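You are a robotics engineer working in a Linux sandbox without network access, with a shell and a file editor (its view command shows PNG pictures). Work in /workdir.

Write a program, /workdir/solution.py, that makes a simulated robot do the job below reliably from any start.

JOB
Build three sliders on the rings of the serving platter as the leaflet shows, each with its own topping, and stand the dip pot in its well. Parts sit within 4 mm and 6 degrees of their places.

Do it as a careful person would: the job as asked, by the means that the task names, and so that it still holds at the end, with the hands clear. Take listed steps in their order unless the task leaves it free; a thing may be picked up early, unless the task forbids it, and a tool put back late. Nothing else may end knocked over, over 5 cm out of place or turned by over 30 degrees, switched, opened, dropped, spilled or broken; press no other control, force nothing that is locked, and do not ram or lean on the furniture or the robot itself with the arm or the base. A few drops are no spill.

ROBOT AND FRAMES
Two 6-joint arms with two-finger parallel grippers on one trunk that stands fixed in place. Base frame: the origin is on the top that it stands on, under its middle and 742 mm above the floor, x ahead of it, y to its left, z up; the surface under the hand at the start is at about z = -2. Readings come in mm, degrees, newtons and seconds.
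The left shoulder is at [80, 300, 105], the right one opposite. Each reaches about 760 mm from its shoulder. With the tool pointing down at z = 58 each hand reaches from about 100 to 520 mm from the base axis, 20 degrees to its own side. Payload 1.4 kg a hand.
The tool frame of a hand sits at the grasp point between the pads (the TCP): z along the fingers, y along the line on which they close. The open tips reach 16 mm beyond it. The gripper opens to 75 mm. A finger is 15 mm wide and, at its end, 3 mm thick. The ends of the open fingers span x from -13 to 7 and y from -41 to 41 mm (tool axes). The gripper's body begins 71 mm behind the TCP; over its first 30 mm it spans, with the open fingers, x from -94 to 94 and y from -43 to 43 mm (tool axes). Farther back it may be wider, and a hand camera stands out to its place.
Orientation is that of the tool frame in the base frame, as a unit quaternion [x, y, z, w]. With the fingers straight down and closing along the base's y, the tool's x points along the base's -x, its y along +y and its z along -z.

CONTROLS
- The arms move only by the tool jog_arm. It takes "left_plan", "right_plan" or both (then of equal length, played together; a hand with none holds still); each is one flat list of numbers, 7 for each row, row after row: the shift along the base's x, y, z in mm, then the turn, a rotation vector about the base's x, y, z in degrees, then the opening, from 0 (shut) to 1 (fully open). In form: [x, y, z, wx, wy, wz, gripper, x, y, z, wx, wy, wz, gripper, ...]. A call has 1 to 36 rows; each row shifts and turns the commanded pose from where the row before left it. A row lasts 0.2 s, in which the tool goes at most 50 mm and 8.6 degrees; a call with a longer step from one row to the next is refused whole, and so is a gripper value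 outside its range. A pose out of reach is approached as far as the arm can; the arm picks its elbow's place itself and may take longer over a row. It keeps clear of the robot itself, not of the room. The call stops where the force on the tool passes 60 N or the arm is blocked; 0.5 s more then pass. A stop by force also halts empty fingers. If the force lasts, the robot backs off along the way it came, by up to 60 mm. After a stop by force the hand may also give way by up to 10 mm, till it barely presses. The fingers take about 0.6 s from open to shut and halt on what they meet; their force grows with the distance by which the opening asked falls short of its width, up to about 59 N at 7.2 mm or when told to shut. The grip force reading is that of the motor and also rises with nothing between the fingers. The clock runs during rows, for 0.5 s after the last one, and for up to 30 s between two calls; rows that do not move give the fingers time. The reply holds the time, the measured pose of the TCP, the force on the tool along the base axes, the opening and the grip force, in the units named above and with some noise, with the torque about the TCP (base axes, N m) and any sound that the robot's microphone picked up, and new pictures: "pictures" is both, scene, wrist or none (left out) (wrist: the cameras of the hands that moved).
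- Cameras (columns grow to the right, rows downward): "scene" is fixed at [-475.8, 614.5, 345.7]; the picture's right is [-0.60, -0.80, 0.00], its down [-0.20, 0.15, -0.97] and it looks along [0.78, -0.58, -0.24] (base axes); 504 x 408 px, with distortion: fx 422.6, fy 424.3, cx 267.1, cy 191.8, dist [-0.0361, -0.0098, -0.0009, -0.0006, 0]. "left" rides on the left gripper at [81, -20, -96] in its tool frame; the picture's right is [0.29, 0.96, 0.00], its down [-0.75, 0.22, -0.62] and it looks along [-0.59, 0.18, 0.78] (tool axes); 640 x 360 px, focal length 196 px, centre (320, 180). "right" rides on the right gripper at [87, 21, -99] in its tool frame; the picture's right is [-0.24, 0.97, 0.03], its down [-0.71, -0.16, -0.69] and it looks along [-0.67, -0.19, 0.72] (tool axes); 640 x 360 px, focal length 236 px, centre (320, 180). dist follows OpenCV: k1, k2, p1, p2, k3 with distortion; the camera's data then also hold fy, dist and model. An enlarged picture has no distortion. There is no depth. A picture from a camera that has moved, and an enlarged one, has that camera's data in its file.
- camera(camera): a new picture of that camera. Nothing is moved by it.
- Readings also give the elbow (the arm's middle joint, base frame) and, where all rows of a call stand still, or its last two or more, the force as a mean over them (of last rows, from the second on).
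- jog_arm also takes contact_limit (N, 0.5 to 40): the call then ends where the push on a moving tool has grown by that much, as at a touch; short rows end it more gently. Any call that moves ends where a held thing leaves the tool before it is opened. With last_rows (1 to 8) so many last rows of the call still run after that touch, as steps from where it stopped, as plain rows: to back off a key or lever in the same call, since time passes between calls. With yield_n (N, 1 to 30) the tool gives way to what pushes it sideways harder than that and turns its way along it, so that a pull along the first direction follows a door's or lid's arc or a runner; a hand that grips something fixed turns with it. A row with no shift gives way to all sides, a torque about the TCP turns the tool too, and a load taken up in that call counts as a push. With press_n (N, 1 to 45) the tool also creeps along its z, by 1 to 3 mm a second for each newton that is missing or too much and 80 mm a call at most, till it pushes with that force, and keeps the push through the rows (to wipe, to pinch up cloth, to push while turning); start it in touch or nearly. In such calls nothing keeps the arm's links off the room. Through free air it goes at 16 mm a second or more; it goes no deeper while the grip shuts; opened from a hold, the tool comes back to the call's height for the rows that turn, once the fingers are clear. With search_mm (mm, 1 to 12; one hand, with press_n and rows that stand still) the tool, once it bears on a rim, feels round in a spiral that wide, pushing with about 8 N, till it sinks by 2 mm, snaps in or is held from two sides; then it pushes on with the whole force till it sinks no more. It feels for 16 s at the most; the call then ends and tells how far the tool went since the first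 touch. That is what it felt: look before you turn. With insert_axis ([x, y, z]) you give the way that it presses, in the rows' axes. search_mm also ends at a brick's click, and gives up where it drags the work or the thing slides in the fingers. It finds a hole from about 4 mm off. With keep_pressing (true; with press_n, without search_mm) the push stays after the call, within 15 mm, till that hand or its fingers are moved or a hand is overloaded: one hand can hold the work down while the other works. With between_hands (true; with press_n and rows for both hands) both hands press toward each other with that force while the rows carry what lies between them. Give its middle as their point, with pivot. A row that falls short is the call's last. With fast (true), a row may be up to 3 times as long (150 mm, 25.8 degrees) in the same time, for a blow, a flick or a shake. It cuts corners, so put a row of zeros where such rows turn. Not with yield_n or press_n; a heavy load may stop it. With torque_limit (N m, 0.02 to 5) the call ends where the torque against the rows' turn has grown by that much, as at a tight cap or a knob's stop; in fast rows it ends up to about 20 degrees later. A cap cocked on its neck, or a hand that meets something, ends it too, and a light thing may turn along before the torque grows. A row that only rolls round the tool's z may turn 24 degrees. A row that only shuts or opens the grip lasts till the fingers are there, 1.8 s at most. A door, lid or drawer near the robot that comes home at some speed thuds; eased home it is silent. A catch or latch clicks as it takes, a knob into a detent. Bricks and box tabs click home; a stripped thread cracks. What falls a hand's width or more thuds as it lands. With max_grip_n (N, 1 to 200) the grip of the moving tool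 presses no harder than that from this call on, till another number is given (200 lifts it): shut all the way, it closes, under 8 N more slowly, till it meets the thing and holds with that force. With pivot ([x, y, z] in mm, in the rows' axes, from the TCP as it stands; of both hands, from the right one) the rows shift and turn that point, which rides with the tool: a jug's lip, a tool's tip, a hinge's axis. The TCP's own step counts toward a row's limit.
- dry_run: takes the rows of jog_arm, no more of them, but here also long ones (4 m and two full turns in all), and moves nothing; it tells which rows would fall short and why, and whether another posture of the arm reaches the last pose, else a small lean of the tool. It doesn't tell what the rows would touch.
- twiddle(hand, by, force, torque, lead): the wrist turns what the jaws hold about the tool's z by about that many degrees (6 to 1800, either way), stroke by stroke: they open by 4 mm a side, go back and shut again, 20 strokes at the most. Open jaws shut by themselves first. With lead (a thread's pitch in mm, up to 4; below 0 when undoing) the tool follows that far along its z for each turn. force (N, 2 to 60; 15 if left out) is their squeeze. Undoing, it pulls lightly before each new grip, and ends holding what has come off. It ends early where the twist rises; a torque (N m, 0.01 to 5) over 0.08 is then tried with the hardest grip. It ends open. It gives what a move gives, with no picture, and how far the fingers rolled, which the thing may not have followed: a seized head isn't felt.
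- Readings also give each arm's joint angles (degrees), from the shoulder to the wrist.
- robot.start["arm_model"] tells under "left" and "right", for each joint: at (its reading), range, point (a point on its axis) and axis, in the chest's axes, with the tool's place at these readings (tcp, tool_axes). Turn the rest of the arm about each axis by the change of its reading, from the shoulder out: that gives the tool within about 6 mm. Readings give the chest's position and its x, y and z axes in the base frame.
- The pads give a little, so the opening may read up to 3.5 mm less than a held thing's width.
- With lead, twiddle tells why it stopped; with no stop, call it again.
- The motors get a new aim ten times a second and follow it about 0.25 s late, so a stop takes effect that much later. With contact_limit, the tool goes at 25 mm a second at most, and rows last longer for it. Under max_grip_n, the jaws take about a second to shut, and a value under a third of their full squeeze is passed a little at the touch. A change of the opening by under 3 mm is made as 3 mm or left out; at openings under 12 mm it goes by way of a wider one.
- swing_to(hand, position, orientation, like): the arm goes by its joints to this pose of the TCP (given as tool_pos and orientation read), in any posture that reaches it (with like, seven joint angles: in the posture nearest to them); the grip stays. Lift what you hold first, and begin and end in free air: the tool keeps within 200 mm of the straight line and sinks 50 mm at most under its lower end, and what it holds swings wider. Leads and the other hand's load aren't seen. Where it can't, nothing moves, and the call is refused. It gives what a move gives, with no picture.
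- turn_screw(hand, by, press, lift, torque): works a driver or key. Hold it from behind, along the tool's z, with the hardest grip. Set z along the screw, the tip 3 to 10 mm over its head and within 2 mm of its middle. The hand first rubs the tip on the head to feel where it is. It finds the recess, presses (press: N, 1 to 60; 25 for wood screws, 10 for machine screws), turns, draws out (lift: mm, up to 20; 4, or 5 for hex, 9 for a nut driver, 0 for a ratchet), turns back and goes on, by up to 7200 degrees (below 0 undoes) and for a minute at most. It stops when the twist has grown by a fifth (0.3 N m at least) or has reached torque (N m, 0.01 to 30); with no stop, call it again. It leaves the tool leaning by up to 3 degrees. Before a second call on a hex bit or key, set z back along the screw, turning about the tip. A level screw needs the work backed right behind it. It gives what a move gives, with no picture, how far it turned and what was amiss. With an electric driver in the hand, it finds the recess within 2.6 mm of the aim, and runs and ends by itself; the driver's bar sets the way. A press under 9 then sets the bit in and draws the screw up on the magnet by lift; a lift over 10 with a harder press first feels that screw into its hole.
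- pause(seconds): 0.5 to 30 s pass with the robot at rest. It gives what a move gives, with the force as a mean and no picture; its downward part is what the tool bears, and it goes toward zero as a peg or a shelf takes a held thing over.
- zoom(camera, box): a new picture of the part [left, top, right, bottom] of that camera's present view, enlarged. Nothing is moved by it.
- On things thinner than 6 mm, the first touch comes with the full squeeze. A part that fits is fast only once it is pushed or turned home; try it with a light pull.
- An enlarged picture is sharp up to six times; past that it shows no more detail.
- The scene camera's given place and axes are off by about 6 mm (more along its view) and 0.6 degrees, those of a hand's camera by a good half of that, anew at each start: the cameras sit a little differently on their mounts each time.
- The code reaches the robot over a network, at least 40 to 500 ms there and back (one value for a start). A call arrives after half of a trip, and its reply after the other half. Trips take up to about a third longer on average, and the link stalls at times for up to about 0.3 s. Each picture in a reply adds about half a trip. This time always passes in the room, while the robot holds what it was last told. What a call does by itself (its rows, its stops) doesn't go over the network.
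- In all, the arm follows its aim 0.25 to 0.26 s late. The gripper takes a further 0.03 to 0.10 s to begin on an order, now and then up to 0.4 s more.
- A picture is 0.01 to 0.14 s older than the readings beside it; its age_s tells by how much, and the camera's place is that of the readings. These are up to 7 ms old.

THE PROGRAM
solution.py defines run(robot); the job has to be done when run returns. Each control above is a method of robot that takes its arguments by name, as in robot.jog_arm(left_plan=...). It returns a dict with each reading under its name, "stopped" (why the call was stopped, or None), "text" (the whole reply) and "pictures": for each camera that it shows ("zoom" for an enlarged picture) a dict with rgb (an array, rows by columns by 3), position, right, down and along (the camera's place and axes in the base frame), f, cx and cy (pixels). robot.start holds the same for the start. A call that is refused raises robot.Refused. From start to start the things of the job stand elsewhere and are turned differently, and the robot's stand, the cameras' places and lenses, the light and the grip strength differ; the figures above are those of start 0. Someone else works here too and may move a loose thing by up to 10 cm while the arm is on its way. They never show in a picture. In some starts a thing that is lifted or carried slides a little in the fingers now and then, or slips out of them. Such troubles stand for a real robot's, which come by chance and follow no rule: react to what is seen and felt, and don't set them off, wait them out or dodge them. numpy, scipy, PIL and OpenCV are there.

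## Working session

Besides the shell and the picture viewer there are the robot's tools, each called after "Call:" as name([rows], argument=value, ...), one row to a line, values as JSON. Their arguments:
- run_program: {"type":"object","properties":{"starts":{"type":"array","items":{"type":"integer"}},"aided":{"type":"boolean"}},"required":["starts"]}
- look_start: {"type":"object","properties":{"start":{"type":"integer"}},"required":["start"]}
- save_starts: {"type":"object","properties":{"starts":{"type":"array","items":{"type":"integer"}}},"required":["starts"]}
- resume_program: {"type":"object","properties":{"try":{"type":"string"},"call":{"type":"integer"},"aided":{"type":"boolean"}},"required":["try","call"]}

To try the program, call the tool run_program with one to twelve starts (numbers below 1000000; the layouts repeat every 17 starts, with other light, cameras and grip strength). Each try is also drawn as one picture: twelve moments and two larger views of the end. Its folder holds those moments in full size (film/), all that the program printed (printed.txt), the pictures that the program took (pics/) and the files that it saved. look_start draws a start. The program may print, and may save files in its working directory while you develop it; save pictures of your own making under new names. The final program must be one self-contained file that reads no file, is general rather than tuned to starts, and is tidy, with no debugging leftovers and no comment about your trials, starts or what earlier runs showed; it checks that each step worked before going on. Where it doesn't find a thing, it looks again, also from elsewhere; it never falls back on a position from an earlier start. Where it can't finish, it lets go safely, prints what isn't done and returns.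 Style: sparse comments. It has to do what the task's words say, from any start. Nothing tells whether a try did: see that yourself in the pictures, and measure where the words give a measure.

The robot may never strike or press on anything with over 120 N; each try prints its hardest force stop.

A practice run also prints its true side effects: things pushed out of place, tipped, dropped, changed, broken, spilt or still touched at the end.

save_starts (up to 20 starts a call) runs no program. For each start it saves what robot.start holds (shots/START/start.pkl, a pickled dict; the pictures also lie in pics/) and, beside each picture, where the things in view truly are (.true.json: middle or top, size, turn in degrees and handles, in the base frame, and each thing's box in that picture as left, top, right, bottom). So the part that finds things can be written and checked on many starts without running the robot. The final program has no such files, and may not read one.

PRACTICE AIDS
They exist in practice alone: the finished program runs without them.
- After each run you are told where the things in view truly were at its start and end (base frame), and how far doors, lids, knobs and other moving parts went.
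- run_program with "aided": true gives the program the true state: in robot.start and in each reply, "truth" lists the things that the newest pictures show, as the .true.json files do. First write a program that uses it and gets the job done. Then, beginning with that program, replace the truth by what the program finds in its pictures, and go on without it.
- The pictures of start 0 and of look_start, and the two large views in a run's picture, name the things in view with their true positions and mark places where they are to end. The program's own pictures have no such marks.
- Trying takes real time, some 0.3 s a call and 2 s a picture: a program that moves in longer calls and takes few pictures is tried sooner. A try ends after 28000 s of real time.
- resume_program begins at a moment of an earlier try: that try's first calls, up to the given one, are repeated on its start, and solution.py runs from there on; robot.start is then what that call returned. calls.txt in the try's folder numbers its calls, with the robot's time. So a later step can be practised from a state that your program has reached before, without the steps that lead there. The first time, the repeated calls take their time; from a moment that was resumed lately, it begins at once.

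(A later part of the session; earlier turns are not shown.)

Call:
run_program(starts=[306,307,308,309,310,311,312,313,314], aided=false)

```text
start 306: the program ran to its end; ended at 467 s after 424 calls; force stops 0; side effects: none; picture: runs/032_start306/film.png
truly, at the start (base frame, mm): serving platter middle [270.0, 80.0, 6.0], turned -17.0 degrees; bottom bun middle [213.0, 454.0, 9.0], turned -145.0 degrees; fried patty middle [320.0, 460.0, 8.0], turned -84.0 degrees; tomato slice middle [270.0, -280.0, 6.0], turned 22.0 degrees; sesame top bun middle [423.0, 320.0, 14.0], turned 149.0 degrees; bottom bun middle [204.0, 366.0, 9.0], turned 16.0 degrees; fried patty middle [328.0, 382.0, 8.0], turned -34.0 degrees; onion slice middle [308.0, -369.0, 6.0], turned -29.0 degrees; sesame top bun middle [375.0, -274.0, 14.0], turned -150.0 degrees; bottom bun middle [253.0, 291.0, 9.0], turned 72.0 degrees; fried patty middle [336.0, 304.0, 8.0], turned 16.0 degrees; pineapple slice middle [278.0, -215.0, 6.0], turned 21.0 degrees; sesame top bun middle [390.0, -349.0, 14.0], turned -59.0 degrees; dip pot middle [386.0, -179.0, 18.0], turned -52.0 degrees; cream tray middle [376.0, -276.0, 3.0], turned -79.0 degrees; white tray middle [314.0, 381.0, 3.0], turned -84.0 degrees
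truly, at the end (base frame, mm): serving platter middle [270.0, 80.0, 6.0], turned -17.0 degrees; bottom bun middle [348.0, 27.0, 22.0], turned 106.0 degrees; fried patty middle [263.0, 52.0, 36.0], turned 162.0 degrees; sesame top bun middle [174.0, 78.0, 64.0], turned 76.0 degrees; bottom bun middle [263.0, 52.0, 22.0], turned -97.0 degrees; fried patty middle [350.0, 26.0, 36.0], turned -95.0 degrees; onion slice middle [263.0, 51.0, 47.0], turned 27.0 degrees; sesame top bun middle [262.0, 52.0, 65.0], turned -95.0 degrees; bottom bun middle [175.0, 77.0, 22.0], turned 42.0 degrees; fried patty middle [175.0, 77.0, 36.0], turned -58.0 degrees; pineapple slice middle [350.0, 26.0, 47.0], turned 53.0 degrees; sesame top bun middle [350.0, 26.0, 66.0], turned -2.0 degrees; dip pot middle [326.0, 106.0, 26.0], turned -16.0 degrees; white tray middle [314.0, 381.0, 3.0], turned -84.0 degrees; cream tray middle [376.0, -276.0, 3.0], turned -79.0 degrees; napkin middle [279.0, 643.0, 23.0], its own corners [[311.0, 692.0, -2.0], [154.0, 647.0, 6.0], [318.0, 577.0, 34.0], [405.0, 612.0, 0.0]], 21% lying open
The platter is complete.

start 307: the program ran to its end; ended at 464 s after 415 calls; force stops 0; side effects: none; picture: runs/032_start307/film.png
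truly, at the start (base frame, mm): serving platter middle [251.0, 17.0, 2.0], turned -44.0 degrees; bottom bun middle [255.0, 424.0, 5.0], turned 77.0 degrees; fried patty middle [345.0, 416.0, 4.0], turned -91.0 degrees; tomato slice middle [233.0, 242.0, 2.0], turned -155.0 degrees; sesame top bun middle [419.0, 279.0, 11.0], turned 18.0 degrees; bottom bun middle [253.0, 317.0, 5.0], turned 155.0 degrees; fried patty middle [344.0, 337.0, 4.0], turned -41.0 degrees; onion slice middle [254.0, -417.0, 2.0], turned -42.0 degrees; sesame top bun middle [337.0, -340.0, 11.0], turned 169.0 degrees; bottom bun middle [237.0, -343.0, 5.0], turned -175.0 degrees; fried patty middle [342.0, 259.0, 4.0], turned 9.0 degrees; pineapple slice middle [260.0, -259.0, 2.0], turned 8.0 degrees; sesame top bun middle [338.0, -428.0, 11.0], turned -91.0 degrees; dip pot middle [372.0, -265.0, 15.0], turned 100.0 degrees; cream tray middle [341.0, -341.0, -2.0], turned -92.0 degrees; white tray middle [330.0, 338.0, -2.0], turned -91.0 degrees
truly, at the end (base frame, mm): serving platter middle [251.0, 17.0, 2.0], turned -44.0 degrees; bottom bun middle [157.0, 63.0, 19.0], turned -54.0 degrees; fried patty middle [228.0, -6.0, 34.0], turned 154.0 degrees; tomato slice middle [157.0, 63.0, 46.0], turned -145.0 degrees; sesame top bun middle [228.0, -7.0, 66.0], turned -40.0 degrees; bottom bun middle [228.0, -7.0, 19.0], turned 89.0 degrees; fried patty middle [300.0, -76.0, 34.0], turned -106.0 degrees; onion slice middle [228.0, -6.0, 47.0], turned 20.0 degrees; sesame top bun middle [157.0, 64.0, 66.0], turned -107.0 degrees; bottom bun middle [299.0, -76.0, 19.0], turned -96.0 degrees; fried patty middle [157.0, 64.0, 34.0], turned -91.0 degrees; pineapple slice middle [298.0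, -75.0, 47.0], turned 0.0 degrees; sesame top bun middle [300.0, -75.0, 67.0], turned 28.0 degrees; dip pot middle [318.0, 16.0, 23.0], turned 145.0 degrees; white tray middle [330.0, 337.0, -2.0], turned -91.0 degrees; cream tray middle [341.0, -341.0, -2.0], turned -92.0 degrees
The platter is complete.

start 308: the program ran to its end; ended at 625 s after 417 calls; force stops 0; side effects: none; picture: runs/032_start308/film.png
truly, at the start (base frame, mm): serving platter middle [297.0, -193.0, 3.0], turned -155.0 degrees; bottom bun middle [278.0, 200.0, 6.0], turned 159.0 degrees; fried patty middle [358.0, 218.0, 5.0], turned -88.0 degrees; tomato slice middle [272.0, 129.0, 3.0], turned 36.0 degrees; sesame top bun middle [357.0, -422.0, 11.0], turned 26.0 degrees; bottom bun middle [249.0, -494.0, 6.0], turned 180.0 degrees; fried patty middle [361.0, 134.0, 5.0], turned -38.0 degrees; onion slice middle [278.0, -582.0, 3.0], turned -38.0 degrees; sesame top bun middle [372.0, -520.0, 11.0], turned 52.0 degrees; bottom bun middle [245.0, 46.0, 6.0], turned -113.0 degrees; fried patty middle [363.0, 51.0, 5.0], turned 12.0 degrees; pineapple slice middle [273.0, -415.0, 3.0], turned 12.0 degrees; sesame top bun middle [450.0, 56.0, 11.0], turned 112.0 degrees; dip pot middle [357.0, -586.0, 15.0], turned 94.0 degrees; napkin middle [335.0, 400.0, 19.0], its own corners [[370.0, 447.0, -6.0], [211.0, 411.0, 2.0], [369.0, 332.0, 30.0], [459.0, 361.0, -4.0]], 21% lying open; cream tray middle [365.0, -496.0, 0.0], turned -88.0 degrees
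truly, at the end (base frame, mm): serving platter middle [297.0, -193.0, 3.0], turned -155.0 degrees; bottom bun middle [283.0, -164.0, 19.0], turned 132.0 degrees; fried patty middle [368.0, -126.0, 33.0], turned -127.0 degrees; tomato slice middle [370.0, -124.0, 45.0], turned 3.0 degrees; sesame top bun middle [194.0, -206.0, 65.0], turned 50.0 degrees; bottom bun middle [369.0, -126.0, 19.0], turned -138.0 degrees; fried patty middle [282.0, -164.0, 34.0], turned -73.0 degrees; onion slice middle [283.0, -164.0, 45.0], turned 47.0 degrees; sesame top bun middle [283.0, -164.0, 64.0], turned 117.0 degrees; bottom bun middle [197.0, -206.0, 19.0], turned -160.0 degrees; fried patty middle [196.0, -206.0, 34.0], turned -23.0 degrees; pineapple slice middle [196.0, -206.0, 46.0], turned 52.0 degrees; sesame top bun middle [369.0, -125.0, 63.0], turned 90.0 degrees; dip pot middle [272.0, -253.0, 23.0], turned 176.0 degrees; napkin middle [335.0, 400.0, 19.0], its own corners [[370.0, 447.0, -6.0], [211.0, 411.0, 2.0], [369.0, 332.0, 30.0], [459.0, 361.0, -4.0]], 21% lying open; cream tray middle [365.0, -496.0, 0.0], turned -88.0 degrees
The platter is complete.

start 309: the program ran to its end; ended at 548 s after 430 calls; force stops 0; side effects: none; picture: runs/032_start309/film.png
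truly, at the start (base frame, mm): serving platter middle [344.0, -207.0, 9.0], turned 95.0 degrees; bottom bun middle [262.0, -552.0, 12.0], turned 62.0 degrees; fried patty middle [375.0, 190.0, 11.0], turned -90.0 degrees; tomato slice middle [279.0, 175.0, 8.0], turned -55.0 degrees; sesame top bun middle [349.0, -613.0, 18.0], turned -92.0 degrees; bottom bun middle [265.0, 96.0, 12.0], turned 63.0 degrees; fried patty middle [376.0, 108.0, 11.0], turned -40.0 degrees; onion slice middle [263.0, -622.0, 8.0], turned -38.0 degrees; sesame top bun middle [371.0, -542.0, 18.0], turned 102.0 degrees; bottom bun middle [300.0, 19.0, 12.0], turned -160.0 degrees; fried patty middle [376.0, 26.0, 11.0], turned 10.0 degrees; pineapple slice middle [258.0, -459.0, 9.0], turned 12.0 degrees; sesame top bun middle [463.0, 64.0, 18.0], turned 68.0 degrees; dip pot middle [373.0, -454.0, 22.0], turned 25.0 degrees; napkin middle [351.0, 369.0, 25.0], its own corners [[388.0, 415.0, 0.0], [227.0, 385.0, 8.0], [383.0, 299.0, 35.0], [473.0, 325.0, 2.0]], 21% lying open; cream tray middle [348.0, -538.0, 5.0], turned -88.0 degrees
truly, at the end (base frame, mm): serving platter middle [344.0, -207.0, 9.0], turned 95.0 degrees; bottom bun middle [385.0, -304.0, 26.0], turned 110.0 degrees; fried patty middle [367.0, -104.0, 41.0], turned -103.0 degrees; tomato slice middle [384.0, -304.0, 54.0], turned -120.0 degrees; sesame top bun middle [368.0, -103.0, 74.0], turned -3.0 degrees; bottom bun middle [369.0, -104.0, 26.0], turned 32.0 degrees; fried patty middle [376.0, -206.0, 41.0], turned -75.0 degrees; onion slice middle [376.0, -205.0, 54.0], turned 44.0 degrees; sesame top bun middle [376.0, -205.0, 73.0], turned 177.0 degrees; bottom bun middle [376.0, -206.0, 26.0], turned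 164.0 degrees; fried patty middle [385.0, -304.0, 41.0], turned -56.0 degrees; pineapple slice middle [367.0, -105.0, 54.0], turned 81.0 degrees; sesame top bun middle [384.0, -304.0, 73.0], turned -63.0 degrees; dip pot middle [295.0, -160.0, 30.0], turned 81.0 degrees; napkin middle [351.0, 369.0, 25.0], its own corners [[388.0, 415.0, 0.0], [227.0, 385.0, 8.0], [383.0, 299.0, 35.0], [473.0, 325.0, 2.0]], 21% lying open; cream tray middle [348.0, -538.0, 5.0], turned -88.0 degrees
The platter is complete.

start 310: the program ran to its end; ended at 432 s after 390 calls; force stops 0; side effects: none; picture: runs/032_start310/film.png
truly, at the start (base frame, mm): serving platter middle [303.0, 52.0, 8.0], turned 85.0 degrees; bottom bun middle [316.0, 468.0, 11.0], turned -94.0 degrees; fried patty middle [398.0, 478.0, 10.0], turned -90.0 degrees; tomato slice middle [283.0, 313.0, 8.0], turned -115.0 degrees; sesame top bun middle [386.0, -179.0, 17.0], turned -92.0 degrees; bottom bun middle [295.0, 385.0, 11.0], turned -111.0 degrees; fried patty middle [398.0, 398.0, 10.0], turned -40.0 degrees; onion slice middle [290.0, -327.0, 8.0], turned -42.0 degrees; sesame top bun middle [377.0, -252.0, 17.0], turned -86.0 degrees; bottom bun middle [285.0, -253.0, 11.0], turned 175.0 degrees; fried patty middle [398.0, 318.0, 10.0], turned 10.0 degrees; pineapple slice middle [295.0, -167.0, 8.0], turned 8.0 degrees; sesame top bun middle [364.0, -332.0, 17.0], turned 117.0 degrees; dip pot middle [480.0, 321.0, 21.0], turned 145.0 degrees; cream tray middle [378.0, -250.0, 5.0], turned -92.0 degrees; white tray middle [383.0, 398.0, 5.0], turned -90.0 degrees
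truly, at the end (base frame, mm): serving platter middle [303.0, 52.0, 8.0], turned 85.0 degrees; bottom bun middle [341.0, 146.0, 25.0], turned -155.0 degrees; fried patty middle [341.0, 145.0, 40.0], turned 164.0 degrees; tomato slice middle [325.0, -46.0, 51.0], turned 148.0 degrees; sesame top bun middle [343.0, 146.0, 71.0], turned -85.0 degrees; bottom bun middle [333.0, 49.0, 25.0], turned -172.0 degrees; fried patty middle [326.0, -47.0, 40.0], turned -97.0 degrees; onion slice middle [333.0, 49.0, 51.0], turned 16.0 degrees; sesame top bun middle [326.0, -45.0, 70.0], turned -52.0 degrees; bottom bun middle [325.0, -48.0, 25.0], turned -153.0 degrees; fried patty middle [334.0, 49.0, 40.0], turned -25.0 degrees; pineapple slice middle [342.0, 146.0, 52.0], turned 43.0 degrees; sesame top bun middle [333.0, 49.0, 70.0], turned -145.0 degrees; dip pot middle [262.0, 103.0, 29.0], turned 99.0 degrees; white tray middle [383.0, 398.0, 5.0], turned -90.0 degrees; cream tray middle [378.0, -250.0, 5.0], turned -92.0 degrees
The platter is complete.

start 311: the program ran to its end; ended at 500 s after 411 calls; force stops 0; side effects: none; picture: runs/032_start311/film.png
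truly, at the start (base frame, mm): serving platter middle [248.0, 113.0, 8.0], turned -25.0 degrees; bottom bun middle [187.0, 523.0, 11.0], turned -151.0 degrees; fried patty middle [280.0, 526.0, 10.0], turned -83.0 degrees; tomato slice middle [246.0, -246.0, 8.0], turned -152.0 degrees; sesame top bun middle [409.0, 385.0, 17.0], turned -170.0 degrees; bottom bun middle [173.0, 448.0, 11.0], turned 99.0 degrees; fried patty middle [290.0, 442.0, 10.0], turned -33.0 degrees; onion slice middle [271.0, -330.0, 8.0], turned -34.0 degrees; sesame top bun middle [356.0, -166.0, 17.0], turned -49.0 degrees; bottom bun middle [190.0, 341.0, 11.0], turned -130.0 degrees; fried patty middle [300.0, 359.0, 10.0], turned 17.0 degrees; pineapple slice middle [254.0, -163.0, 9.0], turned 16.0 degrees; sesame top bun middle [396.0, -298.0, 17.0], turned -108.0 degrees; dip pot middle [384.0, -224.0, 20.0], turned -136.0 degrees; cream tray middle [352.0, -237.0, 5.0], turned -84.0 degrees; slider platter leaflet middle [572.0, 159.0, 132.0], turned -83.0 degrees
truly, at the end (base frame, mm): serving platter middle [248.0, 113.0, 8.0], turned -25.0 degrees; bottom bun middle [320.0, 47.0, 24.0], turned 90.0 degrees; fried patty middle [152.0, 124.0, 38.0], turned 154.0 degrees; tomato slice middle [150.0, 123.0, 50.0], turned -70.0 degrees; sesame top bun middle [150.0, 123.0, 68.0], turned 140.0 degrees; bottom bun middle [235.0, 85.0, 24.0], turned -20.0 degrees; fried patty middle [321.0, 47.0, 38.0], turned -112.0 degrees; onion slice middle [235.0, 85.0, 50.0], turned 50.0 degrees; sesame top bun middle [235.0, 86.0, 68.0], turned -8.0 degrees; bottom bun middle [151.0, 123.0, 24.0], turned 124.0 degrees; fried patty middle [236.0, 86.0, 38.0], turned -52.0 degrees; pineapple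 slice middle [321.0, 48.0, 50.0], turned 33.0 degrees; sesame top bun middle [321.0, 48.0, 69.0], turned -55.0 degrees; dip pot middle [307.0, 133.0, 28.0], turned -59.0 degrees; white tray middle [275.0, 441.0, 5.0], turned -83.0 degrees; cream tray middle [352.0, -237.0, 5.0], turned -84.0 degrees
The platter is complete.

start 312: the program ran to its end; ended at 481 s after 383 calls; force stops 0; side effects: none; picture: runs/032_start312/film.png
truly, at the start (base frame, mm): serving platter middle [242.0, 42.0, 5.0], turned -8.0 degrees; bottom bun middle [249.0, 431.0, 8.0], turned 130.0 degrees; fried patty middle [361.0, 443.0, 7.0], turned -88.0 degrees; tomato slice middle [284.0, 350.0, 5.0], turned -59.0 degrees; sesame top bun middle [448.0, 296.0, 14.0], turned 179.0 degrees; bottom bun middle [307.0, -324.0, 8.0], turned 99.0 degrees; fried patty middle [365.0, 361.0, 7.0], turned -38.0 degrees; onion slice middle [307.0, -398.0, 5.0], turned -47.0 degrees; sesame top bun middle [410.0, -330.0, 14.0], turned -55.0 degrees; bottom bun middle [255.0, 278.0, 8.0], turned -147.0 degrees; fried patty middle [368.0, 278.0, 7.0], turned 12.0 degrees; pineapple slice middle [328.0, -235.0, 6.0], turned 3.0 degrees; sesame top bun middle [402.0, -419.0, 14.0], turned 159.0 degrees; dip pot middle [422.0, -256.0, 18.0], turned 32.0 degrees; cream tray middle [405.0, -328.0, 2.0], turned -97.0 degrees; white tray middle [350.0, 360.0, 2.0], turned -88.0 degrees
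truly, at the end (base frame, mm): serving platter middle [242.0, 42.0, 5.0], turned -8.0 degrees; bottom bun middle [237.0, 11.0, 22.0], turned 40.0 degrees; fried patty middle [237.0, 11.0, 37.0], turned 160.0 degrees; tomato slice middle [140.0, 24.0, 49.0], turned -123.0 degrees; sesame top bun middle [237.0, 10.0, 68.0], turned 122.0 degrees; bottom bun middle [141.0, 25.0, 22.0], turned 169.0 degrees; fried patty middle [141.0, 24.0, 37.0], turned -90.0 degrees; onion slice middle [237.0, 11.0, 49.0], turned 23.0 degrees; sesame top bun middle [140.0, 23.0, 68.0], turned 5.0 degrees; bottom bun middle [334.0, -4.0, 22.0], turned 173.0 degrees; fried patty middle [334.0, -4.0, 37.0], turned -31.0 degrees; pineapple slice middle [333.0, -3.0, 49.0], turned 5.0 degrees; sesame top bun middle [331.0, -2.0, 69.0], turned -85.0 degrees; dip pot middle [296.0, 81.0, 26.0], turned 83.0 degrees; white tray middle [350.0, 360.0, 2.0], turned -88.0 degrees; cream tray middle [405.0, -328.0, 2.0], turned -97.0 degrees
The platter is complete.

start 313: the program ran to its end; ended at 453 s after 403 calls; force stops 0; side effects: none; picture: runs/032_start313/film.png
truly, at the start (base frame, mm): serving platter middle [236.0, 23.0, 5.0], turned -22.0 degrees; bottom bun middle [262.0, -320.0, 8.0], turned 168.0 degrees; fried patty middle [395.0, 375.0, 7.0], turned -94.0 degrees; tomato slice middle [273.0, 376.0, 5.0], turned 6.0 degrees; sesame top bun middle [331.0, -253.0, 14.0], turned -84.0 degrees; bottom bun middle [263.0, 294.0, 8.0], turned 102.0 degrees; fried patty middle [389.0, 292.0, 7.0], turned -44.0 degrees; onion slice middle [238.0, -413.0, 5.0], turned -44.0 degrees; sesame top bun middle [473.0, 220.0, 14.0], turned -120.0 degrees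; bottom bun middle [291.0, 223.0, 8.0], turned 5.0 degrees; fried patty middle [384.0, 209.0, 7.0], turned 6.0 degrees; pineapple slice middle [249.0, -247.0, 6.0], turned 6.0 degrees; sesame top bun middle [337.0, -325.0, 14.0], turned -87.0 degrees; dip pot middle [351.0, -419.0, 18.0], turned -143.0 degrees; white tray middle [375.0, 293.0, 2.0], turned -94.0 degrees; cream tray middle [332.0, -336.0, 2.0], turned -94.0 degrees
truly, at the end (base frame, mm): serving platter middle [236.0, 23.0, 5.0], turned -22.0 degrees; sesame top bun middle [224.0, -5.0, 66.0], turned -63.0 degrees; fried patty middle [311.0, -42.0, 36.0], turned -96.0 degrees; sesame top bun middle [311.0, -43.0, 67.0], turned -173.0 degrees; bottom bun middle [312.0, -42.0, 21.0], turned -31.0 degrees; pineapple slice middle [312.0, -42.0, 48.0], turned 56.0 degrees; dip pot middle [296.0, 44.0, 25.0], turned -65.0 degrees; cream tray middle [332.0, -336.0, 2.0], turned -94.0 degrees; white tray middle [375.0, 293.0, 2.0], turned -94.0 degrees; napkin middle [381.0, 548.0, 22.0], its own corners [[420.0, 592.0, -3.0], [258.0, 571.0, 5.0], [409.0, 477.0, 32.0], [500.0, 497.0, -1.0]], 21% lying open
The platter is complete.

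start 314: the program ran to its end; ended at 672 s after 473 calls; force stops 0; side effects: none; picture: runs/032_start314/film.png
truly, at the start (base frame, mm): serving platter middle [332.0, 128.0, 7.0], turned 16.0 degrees; bottom bun middle [326.0, 503.0, 9.0], turned 175.0 degrees; fried patty middle [419.0, 497.0, 8.0], turned -95.0 degrees; tomato slice middle [288.0, 345.0, 6.0], turned -7.0 degrees; sesame top bun middle [362.0, -221.0, 15.0], turned 97.0 degrees; bottom bun middle [324.0, 415.0, 9.0], turned 157.0 degrees; fried patty middle [411.0, 413.0, 8.0], turned -45.0 degrees; onion slice middle [238.0, -287.0, 6.0], turned -45.0 degrees; sesame top bun middle [494.0, 366.0, 15.0], turned 114.0 degrees; fried patty middle [403.0, 330.0, 8.0], turned 5.0 degrees; pineapple slice middle [254.0, -121.0, 7.0], turned 5.0 degrees; sesame top bun middle [352.0, -307.0, 15.0], turned 75.0 degrees; dip pot middle [359.0, -150.0, 20.0], turned -59.0 degrees; white tray middle [396.0, 415.0, 3.0], turned -96.0 degrees; cream tray middle [335.0, -212.0, 3.0], turned -95.0 degrees; slider platter leaflet middle [625.0, 76.0, 130.0], turned -96.0 degrees
truly, at the end (base frame, mm): serving platter middle [332.0, 128.0, 7.0], turned 16.0 degrees; bottom bun middle [435.0, 125.0, 24.0], turned 119.0 degrees; fried patty middle [435.0, 125.0, 39.0], turned -121.0 degrees; sesame top bun middle [246.0, 73.0, 70.0], turned 117.0 degrees; bottom bun middle [343.0, 96.0, 24.0], turned 94.0 degrees; fried patty middle [342.0, 97.0, 39.0], turned -81.0 degrees; sesame top bun middle [342.0, 97.0, 70.0], turned 78.0 degrees; bottom bun middle [244.0, 70.0, 24.0], turned 99.0 degrees; fried patty middle [245.0, 72.0, 39.0], turned -54.0 degrees; pineapple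 slice middle [437.0, 125.0, 52.0], turned 46.0 degrees; sesame top bun middle [438.0, 126.0, 71.0], turned 144.0 degrees; dip pot middle [369.0, 187.0, 28.0], turned -24.0 degrees; white tray middle [396.0, 415.0, 3.0], turned -96.0 degrees; cream tray middle [335.0, -212.0, 3.0], turned -95.0 degrees; napkin middle [413.0, 675.0, 23.0], its own corners [[455.0, 717.0, -2.0], [292.0, 704.0, 6.0], [438.0, 603.0, 33.0], [530.0, 619.0, 0.0]], 21% lying open
The platter is complete.
```

Call:
run_program(starts=[315,316,317,318,319,320,321,322], aided=false)

```text
start 315: the program ran to its end; ended at 435 s after 387 calls; force stops 0; side effects: none; picture: runs/033_start315/film.png
truly, at the start (base frame, mm): serving platter middle [312.0, -80.0, 1.0], turned -157.0 degrees; bottom bun middle [297.0, -393.0, 4.0], turned 36.0 degrees; fried patty middle [358.0, 329.0, 3.0], turned -87.0 degrees; tomato slice middle [241.0, 327.0, 1.0], turned 137.0 degrees; sesame top bun middle [384.0, -320.0, 10.0], turned -126.0 degrees; bottom bun middle [252.0, 244.0, 4.0], turned -12.0 degrees; fried patty middle [363.0, 247.0, 3.0], turned -37.0 degrees; onion slice middle [295.0, -475.0, 1.0], turned -41.0 degrees; sesame top bun middle [458.0, 211.0, 10.0], turned 150.0 degrees; bottom bun middle [271.0, 170.0, 4.0], turned -32.0 degrees; fried patty middle [368.0, 165.0, 3.0], turned 13.0 degrees; pineapple slice middle [298.0, -311.0, 1.0], turned 9.0 degrees; sesame top bun middle [399.0, -462.0, 10.0], turned 16.0 degrees; dip pot middle [410.0, -392.0, 14.0], turned 3.0 degrees; white tray middle [348.0, 246.0, -2.0], turned -87.0 degrees; cream tray middle [385.0, -395.0, -2.0], turned -91.0 degrees
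truly, at the end (base frame, mm): serving platter middle [312.0, -80.0, 1.0], turned -157.0 degrees; bottom bun middle [387.0, -12.0, 18.0], turned 99.0 degrees; fried patty middle [388.0, -13.0, 33.0], turned -95.0 degrees; tomato slice middle [389.0, -13.0, 45.0], turned 33.0 degrees; sesame top bun middle [208.0, -89.0, 65.0], turned -66.0 degrees; bottom bun middle [298.0, -50.0, 18.0], turned -71.0 degrees; fried patty middle [209.0, -90.0, 33.0], turned -97.0 degrees; onion slice middle [299.0, -51.0, 45.0], turned 44.0 degrees; sesame top bun middle [297.0, -52.0, 64.0], turned 97.0 degrees; bottom bun middle [208.0, -89.0, 18.0], turned -80.0 degrees; fried patty middle [299.0, -52.0, 33.0], turned 1.0 degrees; pineapple slice middle [208.0, -88.0, 45.0], turned 88.0 degrees; sesame top bun middle [389.0, -11.0, 64.0], turned 63.0 degrees; dip pot middle [284.0, -139.0, 22.0], turned 94.0 degrees; napkin middle [331.0, 508.0, 17.0], its own corners [[365.0, 556.0, -7.0], [207.0, 517.0, 0.0], [367.0, 440.0, 28.0], [455.0, 471.0, -6.0]], 21% lying open; cream tray middle [385.0, -395.0, -2.0], turned -91.0 degrees
The platter is complete.

start 316: the program ran to its end; ended at 529 s after 434 calls; force stops 0; side effects: none; picture: runs/033_start316/film.png
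truly, at the start (base frame, mm): serving platter middle [286.0, -49.0, 2.0], turned -19.0 degrees; bottom bun middle [281.0, 330.0, 5.0], turned -122.0 degrees; fried patty middle [366.0, 334.0, 4.0], turned -92.0 degrees; tomato slice middle [237.0, -369.0, 2.0], turned 149.0 degrees; sesame top bun middle [432.0, 209.0, 11.0], turned 111.0 degrees; bottom bun middle [270.0, 258.0, 5.0], turned 98.0 degrees; fried patty middle [362.0, 252.0, 4.0], turned -42.0 degrees; onion slice middle [229.0, -455.0, 2.0], turned -42.0 degrees; sesame top bun middle [353.0, -370.0, 11.0], turned -89.0 degrees; bottom bun middle [261.0, 179.0, 5.0], turned -81.0 degrees; fried patty middle [359.0, 170.0, 4.0], turned 8.0 degrees; pineapple slice middle [236.0, -291.0, 2.0], turned 8.0 degrees; sesame top bun middle [333.0, -475.0, 11.0], turned 55.0 degrees; dip pot middle [339.0, -296.0, 16.0], turned -48.0 degrees; white tray middle [348.0, 252.0, -2.0], turned -92.0 degrees; cream tray middle [320.0, -377.0, -2.0], turned -92.0 degrees
truly, at the end (base frame, mm): serving platter middle [286.0, -49.0, 2.0], turned -19.0 degrees; bottom bun middle [274.0, -81.0, 20.0], turned 139.0 degrees; fried patty middle [176.0, -48.0, 36.0], turned -121.0 degrees; tomato slice middle [176.0, -48.0, 49.0], turned -102.0 degrees; sesame top bun middle [275.0, -82.0, 69.0], turned 53.0 degrees; bottom bun middle [177.0, -49.0, 20.0], turned 38.0 degrees; fried patty middle [375.0, -117.0, 36.0], turned -83.0 degrees; sesame top bun middle [175.0, -48.0, 69.0], turned -9.0 degrees; bottom bun middle [373.0, -116.0, 20.0], turned -118.0 degrees; fried patty middle [275.0, -81.0, 36.0], turned 1.0 degrees; pineapple slice middle [374.0, -116.0, 49.0], turned 85.0 degrees; sesame top bun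 middle [374.0, -115.0, 70.0], turned 166.0 degrees; dip pot middle [350.0, -19.0, 24.0], turned -45.0 degrees; cream tray middle [320.0, -377.0, -2.0], turned -92.0 degrees; napkin middle [351.0, 513.0, 18.0], its own corners [[390.0, 557.0, -7.0], [228.0, 536.0, 1.0], [379.0, 442.0, 28.0], [471.0, 463.0, -5.0]], 21% lying open; white tray middle [348.0, 252.0, -2.0], turned -93.0 degrees
The platter is complete.

start 317: the program ran to its end; ended at 417 s after 381 calls; force stops 0; side effects: none; picture: runs/033_start317/film.png
truly, at the start (base frame, mm): serving platter middle [216.0, 120.0, 7.0], turned -170.0 degrees; bottom bun middle [250.0, 505.0, 10.0], turned -71.0 degrees; fried patty middle [332.0, 509.0, 9.0], turned -89.0 degrees; tomato slice middle [250.0, -224.0, 7.0], turned 125.0 degrees; sesame top bun middle [375.0, -132.0, 15.0], turned -150.0 degrees; bottom bun middle [257.0, 419.0, 10.0], turned -149.0 degrees; fried patty middle [333.0, 428.0, 9.0], turned -39.0 degrees; onion slice middle [282.0, -296.0, 7.0], turned -34.0 degrees; sesame top bun middle [389.0, -201.0, 15.0], turned 6.0 degrees; bottom bun middle [231.0, 357.0, 10.0], turned -92.0 degrees; fried patty middle [334.0, 346.0, 9.0], turned 11.0 degrees; pineapple slice middle [265.0, -134.0, 7.0], turned 16.0 degrees; sesame top bun middle [371.0, -295.0, 15.0], turned -40.0 degrees; dip pot middle [448.0, 367.0, 19.0], turned -150.0 degrees; cream tray middle [361.0, -206.0, 4.0], turned -84.0 degrees; white tray middle [319.0, 427.0, 4.0], turned -89.0 degrees
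truly, at the end (base frame, mm): serving platter middle [216.0, 120.0, 7.0], turned -170.0 degrees; bottom bun middle [211.0, 150.0, 23.0], turned -172.0 degrees; fried patty middle [302.0, 165.0, 36.0], turned -176.0 degrees; tomato slice middle [301.0, 165.0, 48.0], turned -170.0 degrees; sesame top bun middle [120.0, 134.0, 67.0], turned -117.0 degrees; fried patty middle [210.0, 150.0, 37.0], turned -108.0 degrees; sesame top bun middle [210.0, 151.0, 66.0], turned 60.0 degrees; bottom bun middle [302.0, 165.0, 23.0], turned -160.0 degrees; sesame top bun middle [301.0, 166.0, 65.0], turned 62.0 degrees; dip pot middle [178.0, 70.0, 26.0], turned 138.0 degrees; white tray middle [319.0, 427.0, 4.0], turned -89.0 degrees; cream tray middle [361.0, -206.0, 4.0], turned -84.0 degrees; napkin middle [309.0, 694.0, 24.0], its own corners [[343.0, 742.0, -1.0], [184.0, 704.0, 7.0], [344.0, 626.0, 34.0], [432.0, 656.0, 1.0]], 21% lying open
The platter is complete.

start 318: the program ran to its end; ended at 528 s after 405 calls; force stops 0; side effects: none; picture: runs/033_start318/film.png
truly, at the start (base frame, mm): serving platter middle [219.0, 63.0, -1.0], turned -179.0 degrees; fried patty middle [295.0, 389.0, 1.0], turned -83.0 degrees; tomato slice middle [266.0, -328.0, -1.0], turned 49.0 degrees; sesame top bun middle [369.0, -219.0, 8.0], turned -72.0 degrees; bottom bun middle [218.0, 307.0, 2.0], turned 128.0 degrees; fried patty middle [306.0, 311.0, 1.0], turned -33.0 degrees; onion slice middle [262.0, -392.0, -1.0], turned -40.0 degrees; sesame top bun middle [366.0, -377.0, 8.0], turned 14.0 degrees; bottom bun middle [190.0, 217.0, 2.0], turned -114.0 degrees; fried patty middle [316.0, 232.0, 1.0], turned 17.0 degrees; pineapple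 slice middle [261.0, -233.0, -1.0], turned 10.0 degrees; sesame top bun middle [395.0, 280.0, 8.0], turned -72.0 degrees; dip pot middle [375.0, -311.0, 12.0], turned -174.0 degrees; cream tray middle [347.0, -312.0, -4.0], turned -90.0 degrees; white tray middle [292.0, 309.0, -4.0], turned -83.0 degrees; napkin middle [274.0, 577.0, 16.0], its own corners [[307.0, 627.0, -9.0], [149.0, 583.0, -2.0], [312.0, 511.0, 26.0], [399.0, 545.0, -7.0]], 21% lying open
truly, at the end (base frame, mm): serving platter middle [219.0, 63.0, -1.0], turned -179.0 degrees; bottom bun middle [316.0, 97.0, 16.0], turned 65.0 degrees; fried patty middle [315.0, 99.0, 31.0], turned 178.0 degrees; tomato slice middle [315.0, 96.0, 43.0], turned 155.0 degrees; sesame top bun middle [314.0, 97.0, 62.0], turned -18.0 degrees; bottom bun middle [120.0, 94.0, 16.0], turned 52.0 degrees; fried patty middle [120.0, 94.0, 31.0], turned -87.0 degrees; sesame top bun middle [121.0, 92.0, 63.0], turned 99.0 degrees; bottom bun middle [218.0, 95.0, 16.0], turned -173.0 degrees; fried patty middle [218.0, 95.0, 31.0], turned 11.0 degrees; pineapple slice middle [120.0, 93.0, 43.0], turned 43.0 degrees; sesame top bun middle [218.0, 95.0, 62.0], turned -121.0 degrees; dip pot middle [172.0, 17.0, 20.0], turned -140.0 degrees; white tray middle [292.0, 309.0, -4.0], turned -83.0 degrees; cream tray middle [347.0, -312.0, -4.0], turned -90.0 degrees; napkin middle [274.0, 577.0, 16.0], its own corners [[307.0, 627.0, -9.0], [149.0, 583.0, -2.0], [312.0, 511.0, 26.0], [399.0, 545.0, -7.0]], 21% lying open
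The platter is complete.

start 319: the program ran to its end; ended at 746 s after 493 calls; force stops 0; side effects: none; picture: runs/033_start319/film.png
truly, at the start (base frame, mm): serving platter middle [274.0, 179.0, 0.0], turned 171.0 degrees; bottom bun middle [255.0, -236.0, 3.0], turned -117.0 degrees; fried patty middle [442.0, 510.0, 2.0], turned -97.0 degrees; tomato slice middle [337.0, 532.0, 0.0], turned -7.0 degrees; sesame top bun middle [361.0, -152.0, 9.0], turned -139.0 degrees; bottom bun middle [322.0, 453.0, 3.0], turned 153.0 degrees; fried patty middle [433.0, 430.0, 2.0], turned -47.0 degrees; onion slice middle [244.0, -306.0, 0.0], turned -48.0 degrees; sesame top bun middle [376.0, -232.0, 9.0], turned 114.0 degrees; bottom bun middle [332.0, 355.0, 3.0], turned 67.0 degrees; fried patty middle [423.0, 350.0, 2.0], turned 3.0 degrees; pineapple slice middle [266.0, -147.0, 0.0], turned 2.0 degrees; sesame top bun middle [503.0, 346.0, 9.0], turned 105.0 degrees; dip pot middle [355.0, -303.0, 13.0], turned 34.0 degrees; cream tray middle [341.0, -238.0, -3.0], turned -98.0 degrees; white tray middle [419.0, 432.0, -3.0], turned -97.0 degrees
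truly, at the end (base frame, mm): serving platter middle [274.0, 179.0, 0.0], turned 171.0 degrees; bottom bun middle [278.0, 210.0, 17.0], turned -38.0 degrees; fried patty middle [376.0, 195.0, 31.0], turned 176.0 degrees; sesame top bun middle [375.0, 196.0, 62.0], turned -104.0 degrees; bottom bun middle [184.0, 225.0, 17.0], turned 124.0 degrees; fried patty middle [280.0, 210.0, 32.0], turned -67.0 degrees; sesame top bun middle [280.0, 210.0, 62.0], turned 180.0 degrees; bottom bun middle [376.0, 195.0, 17.0], turned 39.0 degrees; fried patty middle [184.0, 225.0, 32.0], turned -4.0 degrees; pineapple slice middle [183.0, 225.0, 44.0], turned 78.0 degrees; sesame top bun middle [184.0, 224.0, 63.0], turned 99.0 degrees; dip pot middle [220.0, 143.0, 21.0], turned 106.0 degrees; cream tray middle [341.0, -238.0, -3.0], turned -98.0 degrees; white tray middle [419.0, 432.0, -3.0], turned -97.0 degrees; napkin middle [448.0, 680.0, 17.0], its own corners [[490.0, 722.0, -8.0], [327.0, 710.0, -1.0], [471.0, 608.0, 27.0], [564.0, 623.0, -7.0]], 21% lying open
The platter is complete.

start 320: the program ran to its end; ended at 657 s after 432 calls; force stops 0; side effects: none; picture: runs/033_start320/film.png
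truly, at the start (base frame, mm): serving platter middle [344.0, 14.0, 3.0], turned -171.0 degrees; bottom bun middle [297.0, 397.0, 5.0], turned 73.0 degrees; fried patty middle [406.0, 374.0, 4.0], turned -97.0 degrees; tomato slice middle [283.0, -370.0, 2.0], turned 17.0 degrees; sesame top bun middle [388.0, -308.0, 12.0], turned 75.0 degrees; bottom bun middle [300.0, 312.0, 5.0], turned 49.0 degrees; fried patty middle [397.0, 295.0, 4.0], turned -47.0 degrees; onion slice middle [263.0, -457.0, 2.0], turned -46.0 degrees; sesame top bun middle [385.0, -391.0, 12.0], turned -54.0 degrees; bottom bun middle [286.0, 236.0, 5.0], turned -118.0 degrees; fried patty middle [387.0, 215.0, 4.0], turned 3.0 degrees; pineapple slice middle [279.0, -298.0, 3.0], turned 4.0 degrees; sesame top bun middle [379.0, -469.0, 12.0], turned 109.0 degrees; dip pot middle [471.0, 210.0, 16.0], turned 148.0 degrees; white tray middle [382.0, 297.0, -1.0], turned -97.0 degrees; cream tray middle [356.0, -386.0, -1.0], turned -96.0 degrees
truly, at the end (base frame, mm): serving platter middle [344.0, 14.0, 3.0], turned -171.0 degrees; bottom bun middle [339.0, 46.0, 20.0], turned -41.0 degrees; fried patty middle [438.0, 60.0, 36.0], turned 158.0 degrees; tomato slice middle [438.0, 61.0, 48.0], turned 90.0 degrees; sesame top bun middle [339.0, 48.0, 68.0], turned -180.0 degrees; bottom bun middle [438.0, 60.0, 20.0], turned 13.0 degrees; fried patty middle [239.0, 30.0, 36.0], turned -103.0 degrees; onion slice middle [339.0, 47.0, 49.0], turned 56.0 degrees; sesame top bun middle [239.0, 33.0, 69.0], turned 48.0 degrees; bottom bun middle [239.0, 30.0, 20.0], turned -159.0 degrees; fried patty middle [340.0, 47.0, 36.0], turned 26.0 degrees; pineapple slice middle [239.0, 30.0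, 49.0], turned 98.0 degrees; sesame top bun middle [441.0, 65.0, 68.0], turned -150.0 degrees; dip pot middle [300.0, -42.0, 25.0], turned 106.0 degrees; cream tray middle [356.0, -386.0, -1.0], turned -96.0 degrees; white tray middle [382.0, 297.0, -1.0], turned -97.0 degrees
The platter is complete.

start 321: the program ran to its end; ended at 712 s after 524 calls; force stops 0; side effects: none; picture: runs/033_start321/film.png
truly, at the start (base frame, mm): serving platter middle [285.0, 145.0, 4.0], turned -168.0 degrees; bottom bun middle [240.0, 404.0, 7.0], turned 93.0 degrees; fried patty middle [323.0, 500.0, 6.0], turned -83.0 degrees; tomato slice middle [224.0, 471.0, 4.0], turned -102.0 degrees; sesame top bun middle [418.0, -119.0, 13.0], turned -75.0 degrees; bottom bun middle [304.0, -212.0, 7.0], turned 43.0 degrees; fried patty middle [333.0, 417.0, 6.0], turned -33.0 degrees; onion slice middle [318.0, -304.0, 4.0], turned -33.0 degrees; sesame top bun middle [420.0, -215.0, 13.0], turned -168.0 degrees; bottom bun middle [253.0, 324.0, 7.0], turned 45.0 degrees; fried patty middle [344.0, 334.0, 6.0], turned 17.0 degrees; pineapple slice middle [297.0, -138.0, 4.0], turned 17.0 degrees; sesame top bun middle [422.0, -302.0, 13.0], turned 153.0 degrees; dip pot middle [450.0, 372.0, 17.0], turned 162.0 degrees; cream tray middle [397.0, -210.0, 1.0], turned -83.0 degrees; white tray middle [318.0, 415.0, 1.0], turned -83.0 degrees
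truly, at the end (base frame, mm): serving platter middle [285.0, 145.0, 4.0], turned -168.0 degrees; bottom bun middle [182.0, 155.0, 21.0], turned -11.0 degrees; fried patty middle [375.0, 196.0, 36.0], turned -147.0 degrees; tomato slice middle [375.0, 195.0, 48.0], turned -171.0 degrees; sesame top bun middle [278.0, 176.0, 67.0], turned -87.0 degrees; bottom bun middle [287.0, 193.0, 21.0], turned 100.0 degrees; fried patty middle [278.0, 177.0, 36.0], turned -83.0 degrees; sesame top bun middle [181.0, 156.0, 68.0], turned -91.0 degrees; bottom bun middle [375.0, 196.0, 21.0], turned 41.0 degrees; fried patty middle [182.0, 156.0, 36.0], turned -37.0 degrees; sesame top bun middle [375.0, 195.0, 67.0], turned -89.0 degrees; white tray middle [318.0, 415.0, 1.0], turned -83.0 degrees; napkin middle [292.0, 671.0, 20.0], its own corners [[324.0, 721.0, -5.0], [167.0, 674.0, 3.0], [331.0, 606.0, 31.0], [418.0, 641.0, -3.0]], 21% lying open; cream tray middle [397.0, -210.0, 1.0], turned -83.0 degrees
The platter is complete.

start 322: the program ran to its end; ended at 497 s after 417 calls; force stops 0; side effects: none; picture: runs/033_start322/film.png
truly, at the start (base frame, mm): serving platter middle [307.0, 63.0, 3.0], turned 9.0 degrees; bottom bun middle [185.0, 473.0, 5.0], turned -85.0 degrees; fried patty middle [304.0, 469.0, 4.0], turned -85.0 degrees; tomato slice middle [251.0, -232.0, 2.0], turned -63.0 degrees; sesame top bun middle [345.0, -149.0, 11.0], turned -88.0 degrees; bottom bun middle [193.0, 391.0, 5.0], turned 131.0 degrees; fried patty middle [311.0, 391.0, 4.0], turned -35.0 degrees; onion slice middle [255.0, -310.0, 2.0], turned -37.0 degrees; sesame top bun middle [396.0, 359.0, 11.0], turned 31.0 degrees; bottom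 bun middle [228.0, 315.0, 5.0], turned -125.0 degrees; fried patty middle [317.0, 313.0, 4.0], turned 15.0 degrees; pineapple slice middle [247.0, -154.0, 3.0], turned 13.0 degrees; sesame top bun middle [373.0, -296.0, 11.0], turned 31.0 degrees; dip pot middle [327.0, -216.0, 15.0], turned 17.0 degrees; cream tray middle [335.0, -228.0, -1.0], turned -87.0 degrees; white tray middle [297.0, 390.0, -1.0], turned -85.0 degrees
truly, at the end (base frame, mm): serving platter middle [307.0, 63.0, 3.0], turned 9.0 degrees; bottom bun middle [215.0, 14.0, 20.0], turned 134.0 degrees; fried patty middle [311.0, 32.0, 35.0], turned 160.0 degrees; tomato slice middle [215.0, 15.0, 47.0], turned 2.0 degrees; sesame top bun middle [411.0, 48.0, 67.0], turned -63.0 degrees; bottom bun middle [311.0, 32.0, 20.0], turned 16.0 degrees; fried patty middle [214.0, 16.0, 35.0], turned -110.0 degrees; onion slice middle [311.0, 31.0, 47.0], turned 52.0 degrees; sesame top bun middle [312.0, 30.0, 66.0], turned -28.0 degrees; bottom bun middle [409.0, 47.0, 20.0], turned 138.0 degrees; fried patty middle [409.0, 47.0, 35.0], turned -95.0 degrees; pineapple slice middle [410.0, 47.0, 47.0], turned 44.0 degrees; sesame top bun middle [214.0, 13.0, 66.0], turned 94.0 degrees; dip pot middle [349.0, 116.0, 24.0], turned 45.0 degrees; white tray middle [297.0, 390.0, -1.0], turned -85.0 degrees; cream tray middle [335.0, -228.0, -1.0], turned -87.0 degrees
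The platter is complete.
```

View /workdir/runs/033_start321/film.png

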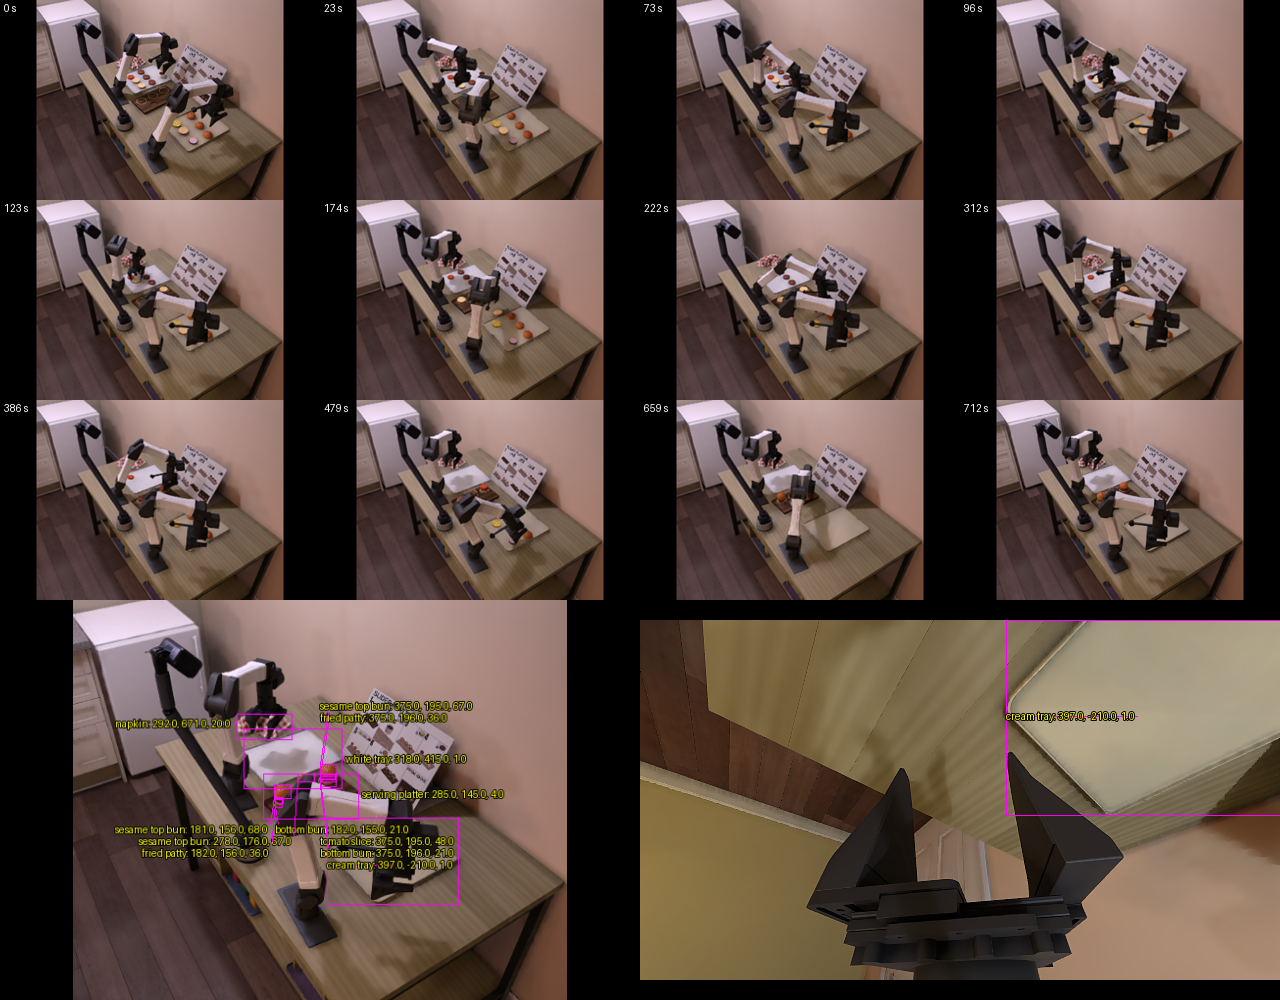

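```bash
cd /workdir; ls runs/033_start321 runs/033_start321/pics | head -30; ls runs/033_start321/pics | wc -l; head -c 1500 runs/033_start321/calls.txt; ls dev
```

```text
runs/033_start321:
calls.txt
film
film.png
pics
printed.txt
solution.py

runs/033_start321/pics:
000_left.json
000_left.png
000_right.json
000_right.png
000_scene.json
000_scene.png
002_zoom.json
002_zoom.png
003_zoom.json
003_zoom.png
006_zoom.json
006_zoom.png
007_zoom.json
007_zoom.png
009_zoom.json
009_zoom.png
010_zoom.json
010_zoom.png
013_zoom.json
013_zoom.png
014_zoom.json
460
1 2.3 s jog_arm
2 2.6 s zoom
3 3.1 s zoom
4 5.7 s jog_arm
5 6.0 s zoom
6 6.5 s zoom
7 10.3 s jog_arm
8 10.6 s zoom
9 11.1 s zoom
10 13.6 s jog_arm
11 13.9 s zoom
12 14.4 s zoom
13 16.2 s jog_arm
14 18.9 s jog_arm
15 22.9 s jog_arm
16 25.6 s jog_arm
17 29.4 s jog_arm
18 48.6 s jog_arm
19 48.9 s camera
20 49.5 s zoom
21 50.9 s jog_arm
22 51.2 s zoom
23 52.9 s jog_arm
24 53.3 s zoom
25 54.4 s jog_arm
26 57.0 s jog_arm
27 58.6 s jog_arm
28 59.0 s zoom
29 60.6 s jog_arm
30 60.9 s zoom
31 62.6 s jog_arm
32 67.6 s jog_arm
33 67.9 s camera
34 68.5 s zoom
35 70.1 s jog_arm
36 70.4 s camera
37 70.9 s zoom
38 72.1 s jog_arm
39 73.2 s jog_arm
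40 74.2 s jog_arm
41 75.2 s jog_arm
42 76.8 s jog_arm
43 79.2 s jog_arm
44 79.5 s camera
45 80.0 s zoom
46 84.9 s jog_arm
47 86.2 s jog_arm
48 86.5 s camera
49 87.1 s zoom
50 88.7 s jog_arm
51 89.0 s zoom
52 90.4 s jog_arm
53 90.7 s zoom
54 92.0 s jog_arm
55 94.6 s jog_arm
56 96.2 s jog_arm
57 96.5 s zoom
58 98.1 s jog_arm
59 98.4 s zoom
60 99.9 s jog_arm
61 103.1 s jog_arm
62 103.4 s camera
63 103.9 s zoom
64 105.3 s jog_arm
65 105.6 s camera
66 106.2 s zoom
67 107.4 s jog_arm
68 108.4 s jog_arm
69 110.0 s jog_arm
70 111.8 s jog_arm
71 112.1 s camera
72 112.7 s zoom
73 116.3 s jog_arm
74 117.5 s jog_arm
75 117.8 s camera
76 118.4 s zoom
77 120.0 s jog_arm
78 120.3 s zoom
79 121.8 s jog_arm
80 122.1 s zoom
81 123.4 s jog_arm
82 126.0 s jog_arm
83 127.6 s jog_arm
84 127.9 s zoom
85 129.5 s jog_arm
86 129.9 s zoom
87 131.3 s jog_arm
88 136.3 s jog_armbase.py
calls.py
ed.py
env.py
ev.py
fr.py
hl.sh
inject.py
inject_old.py
kin.py
lay0.pkl
lay1.pkl
lay10.pkl
lay11.pkl
lay12.pkl
lay14.pkl
lay15.pkl
lay16.pkl
lay2.pkl
lay3.pkl
lay4.pkl
lay5.pkl
lay6.pkl
lay7.pkl
lay8.pkl
lay9.pkl
lg.sh
load.py
logger.py
m1.png
m2.png
mk.sh
mont.py
mv.py
ov.py
pl.py
pl2.py
pl3.py
pl4.py
poses0.pkl
poses1.pkl
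probe.py
probe_fric.py
probe_near.py
probe_soft.py
replay.py
seg.sh
src
src_bak1
src_bak2
src_bak3
src_bak4
src_bak5
src_bak6
survey.py
sv.py
t1.py
t10.py
t11.py
t12.py
t13.py
t14.py
t15.py
t16.py
t17.py
t18.py
t19.py
t2.py
t20.py
t21.py
t22.py
t23.py
t24.py
t25.py
t26.py
t27.py
t28.py
t29.py
t3.py
t30.py
t31.py
t32.py
t33.py
t34.py
t35.py
t36.py
t37.py
t4.py
t40.py
t41.py
t42.py
t43.py
t44.py
t45.py
t46.py
t47.py
t48.py
t49.py
t5.py
t6.py
t7.py
t8.py
t9.py
tips.py
tr.py
truth.py
v1_first_complete.py
vis.py
```

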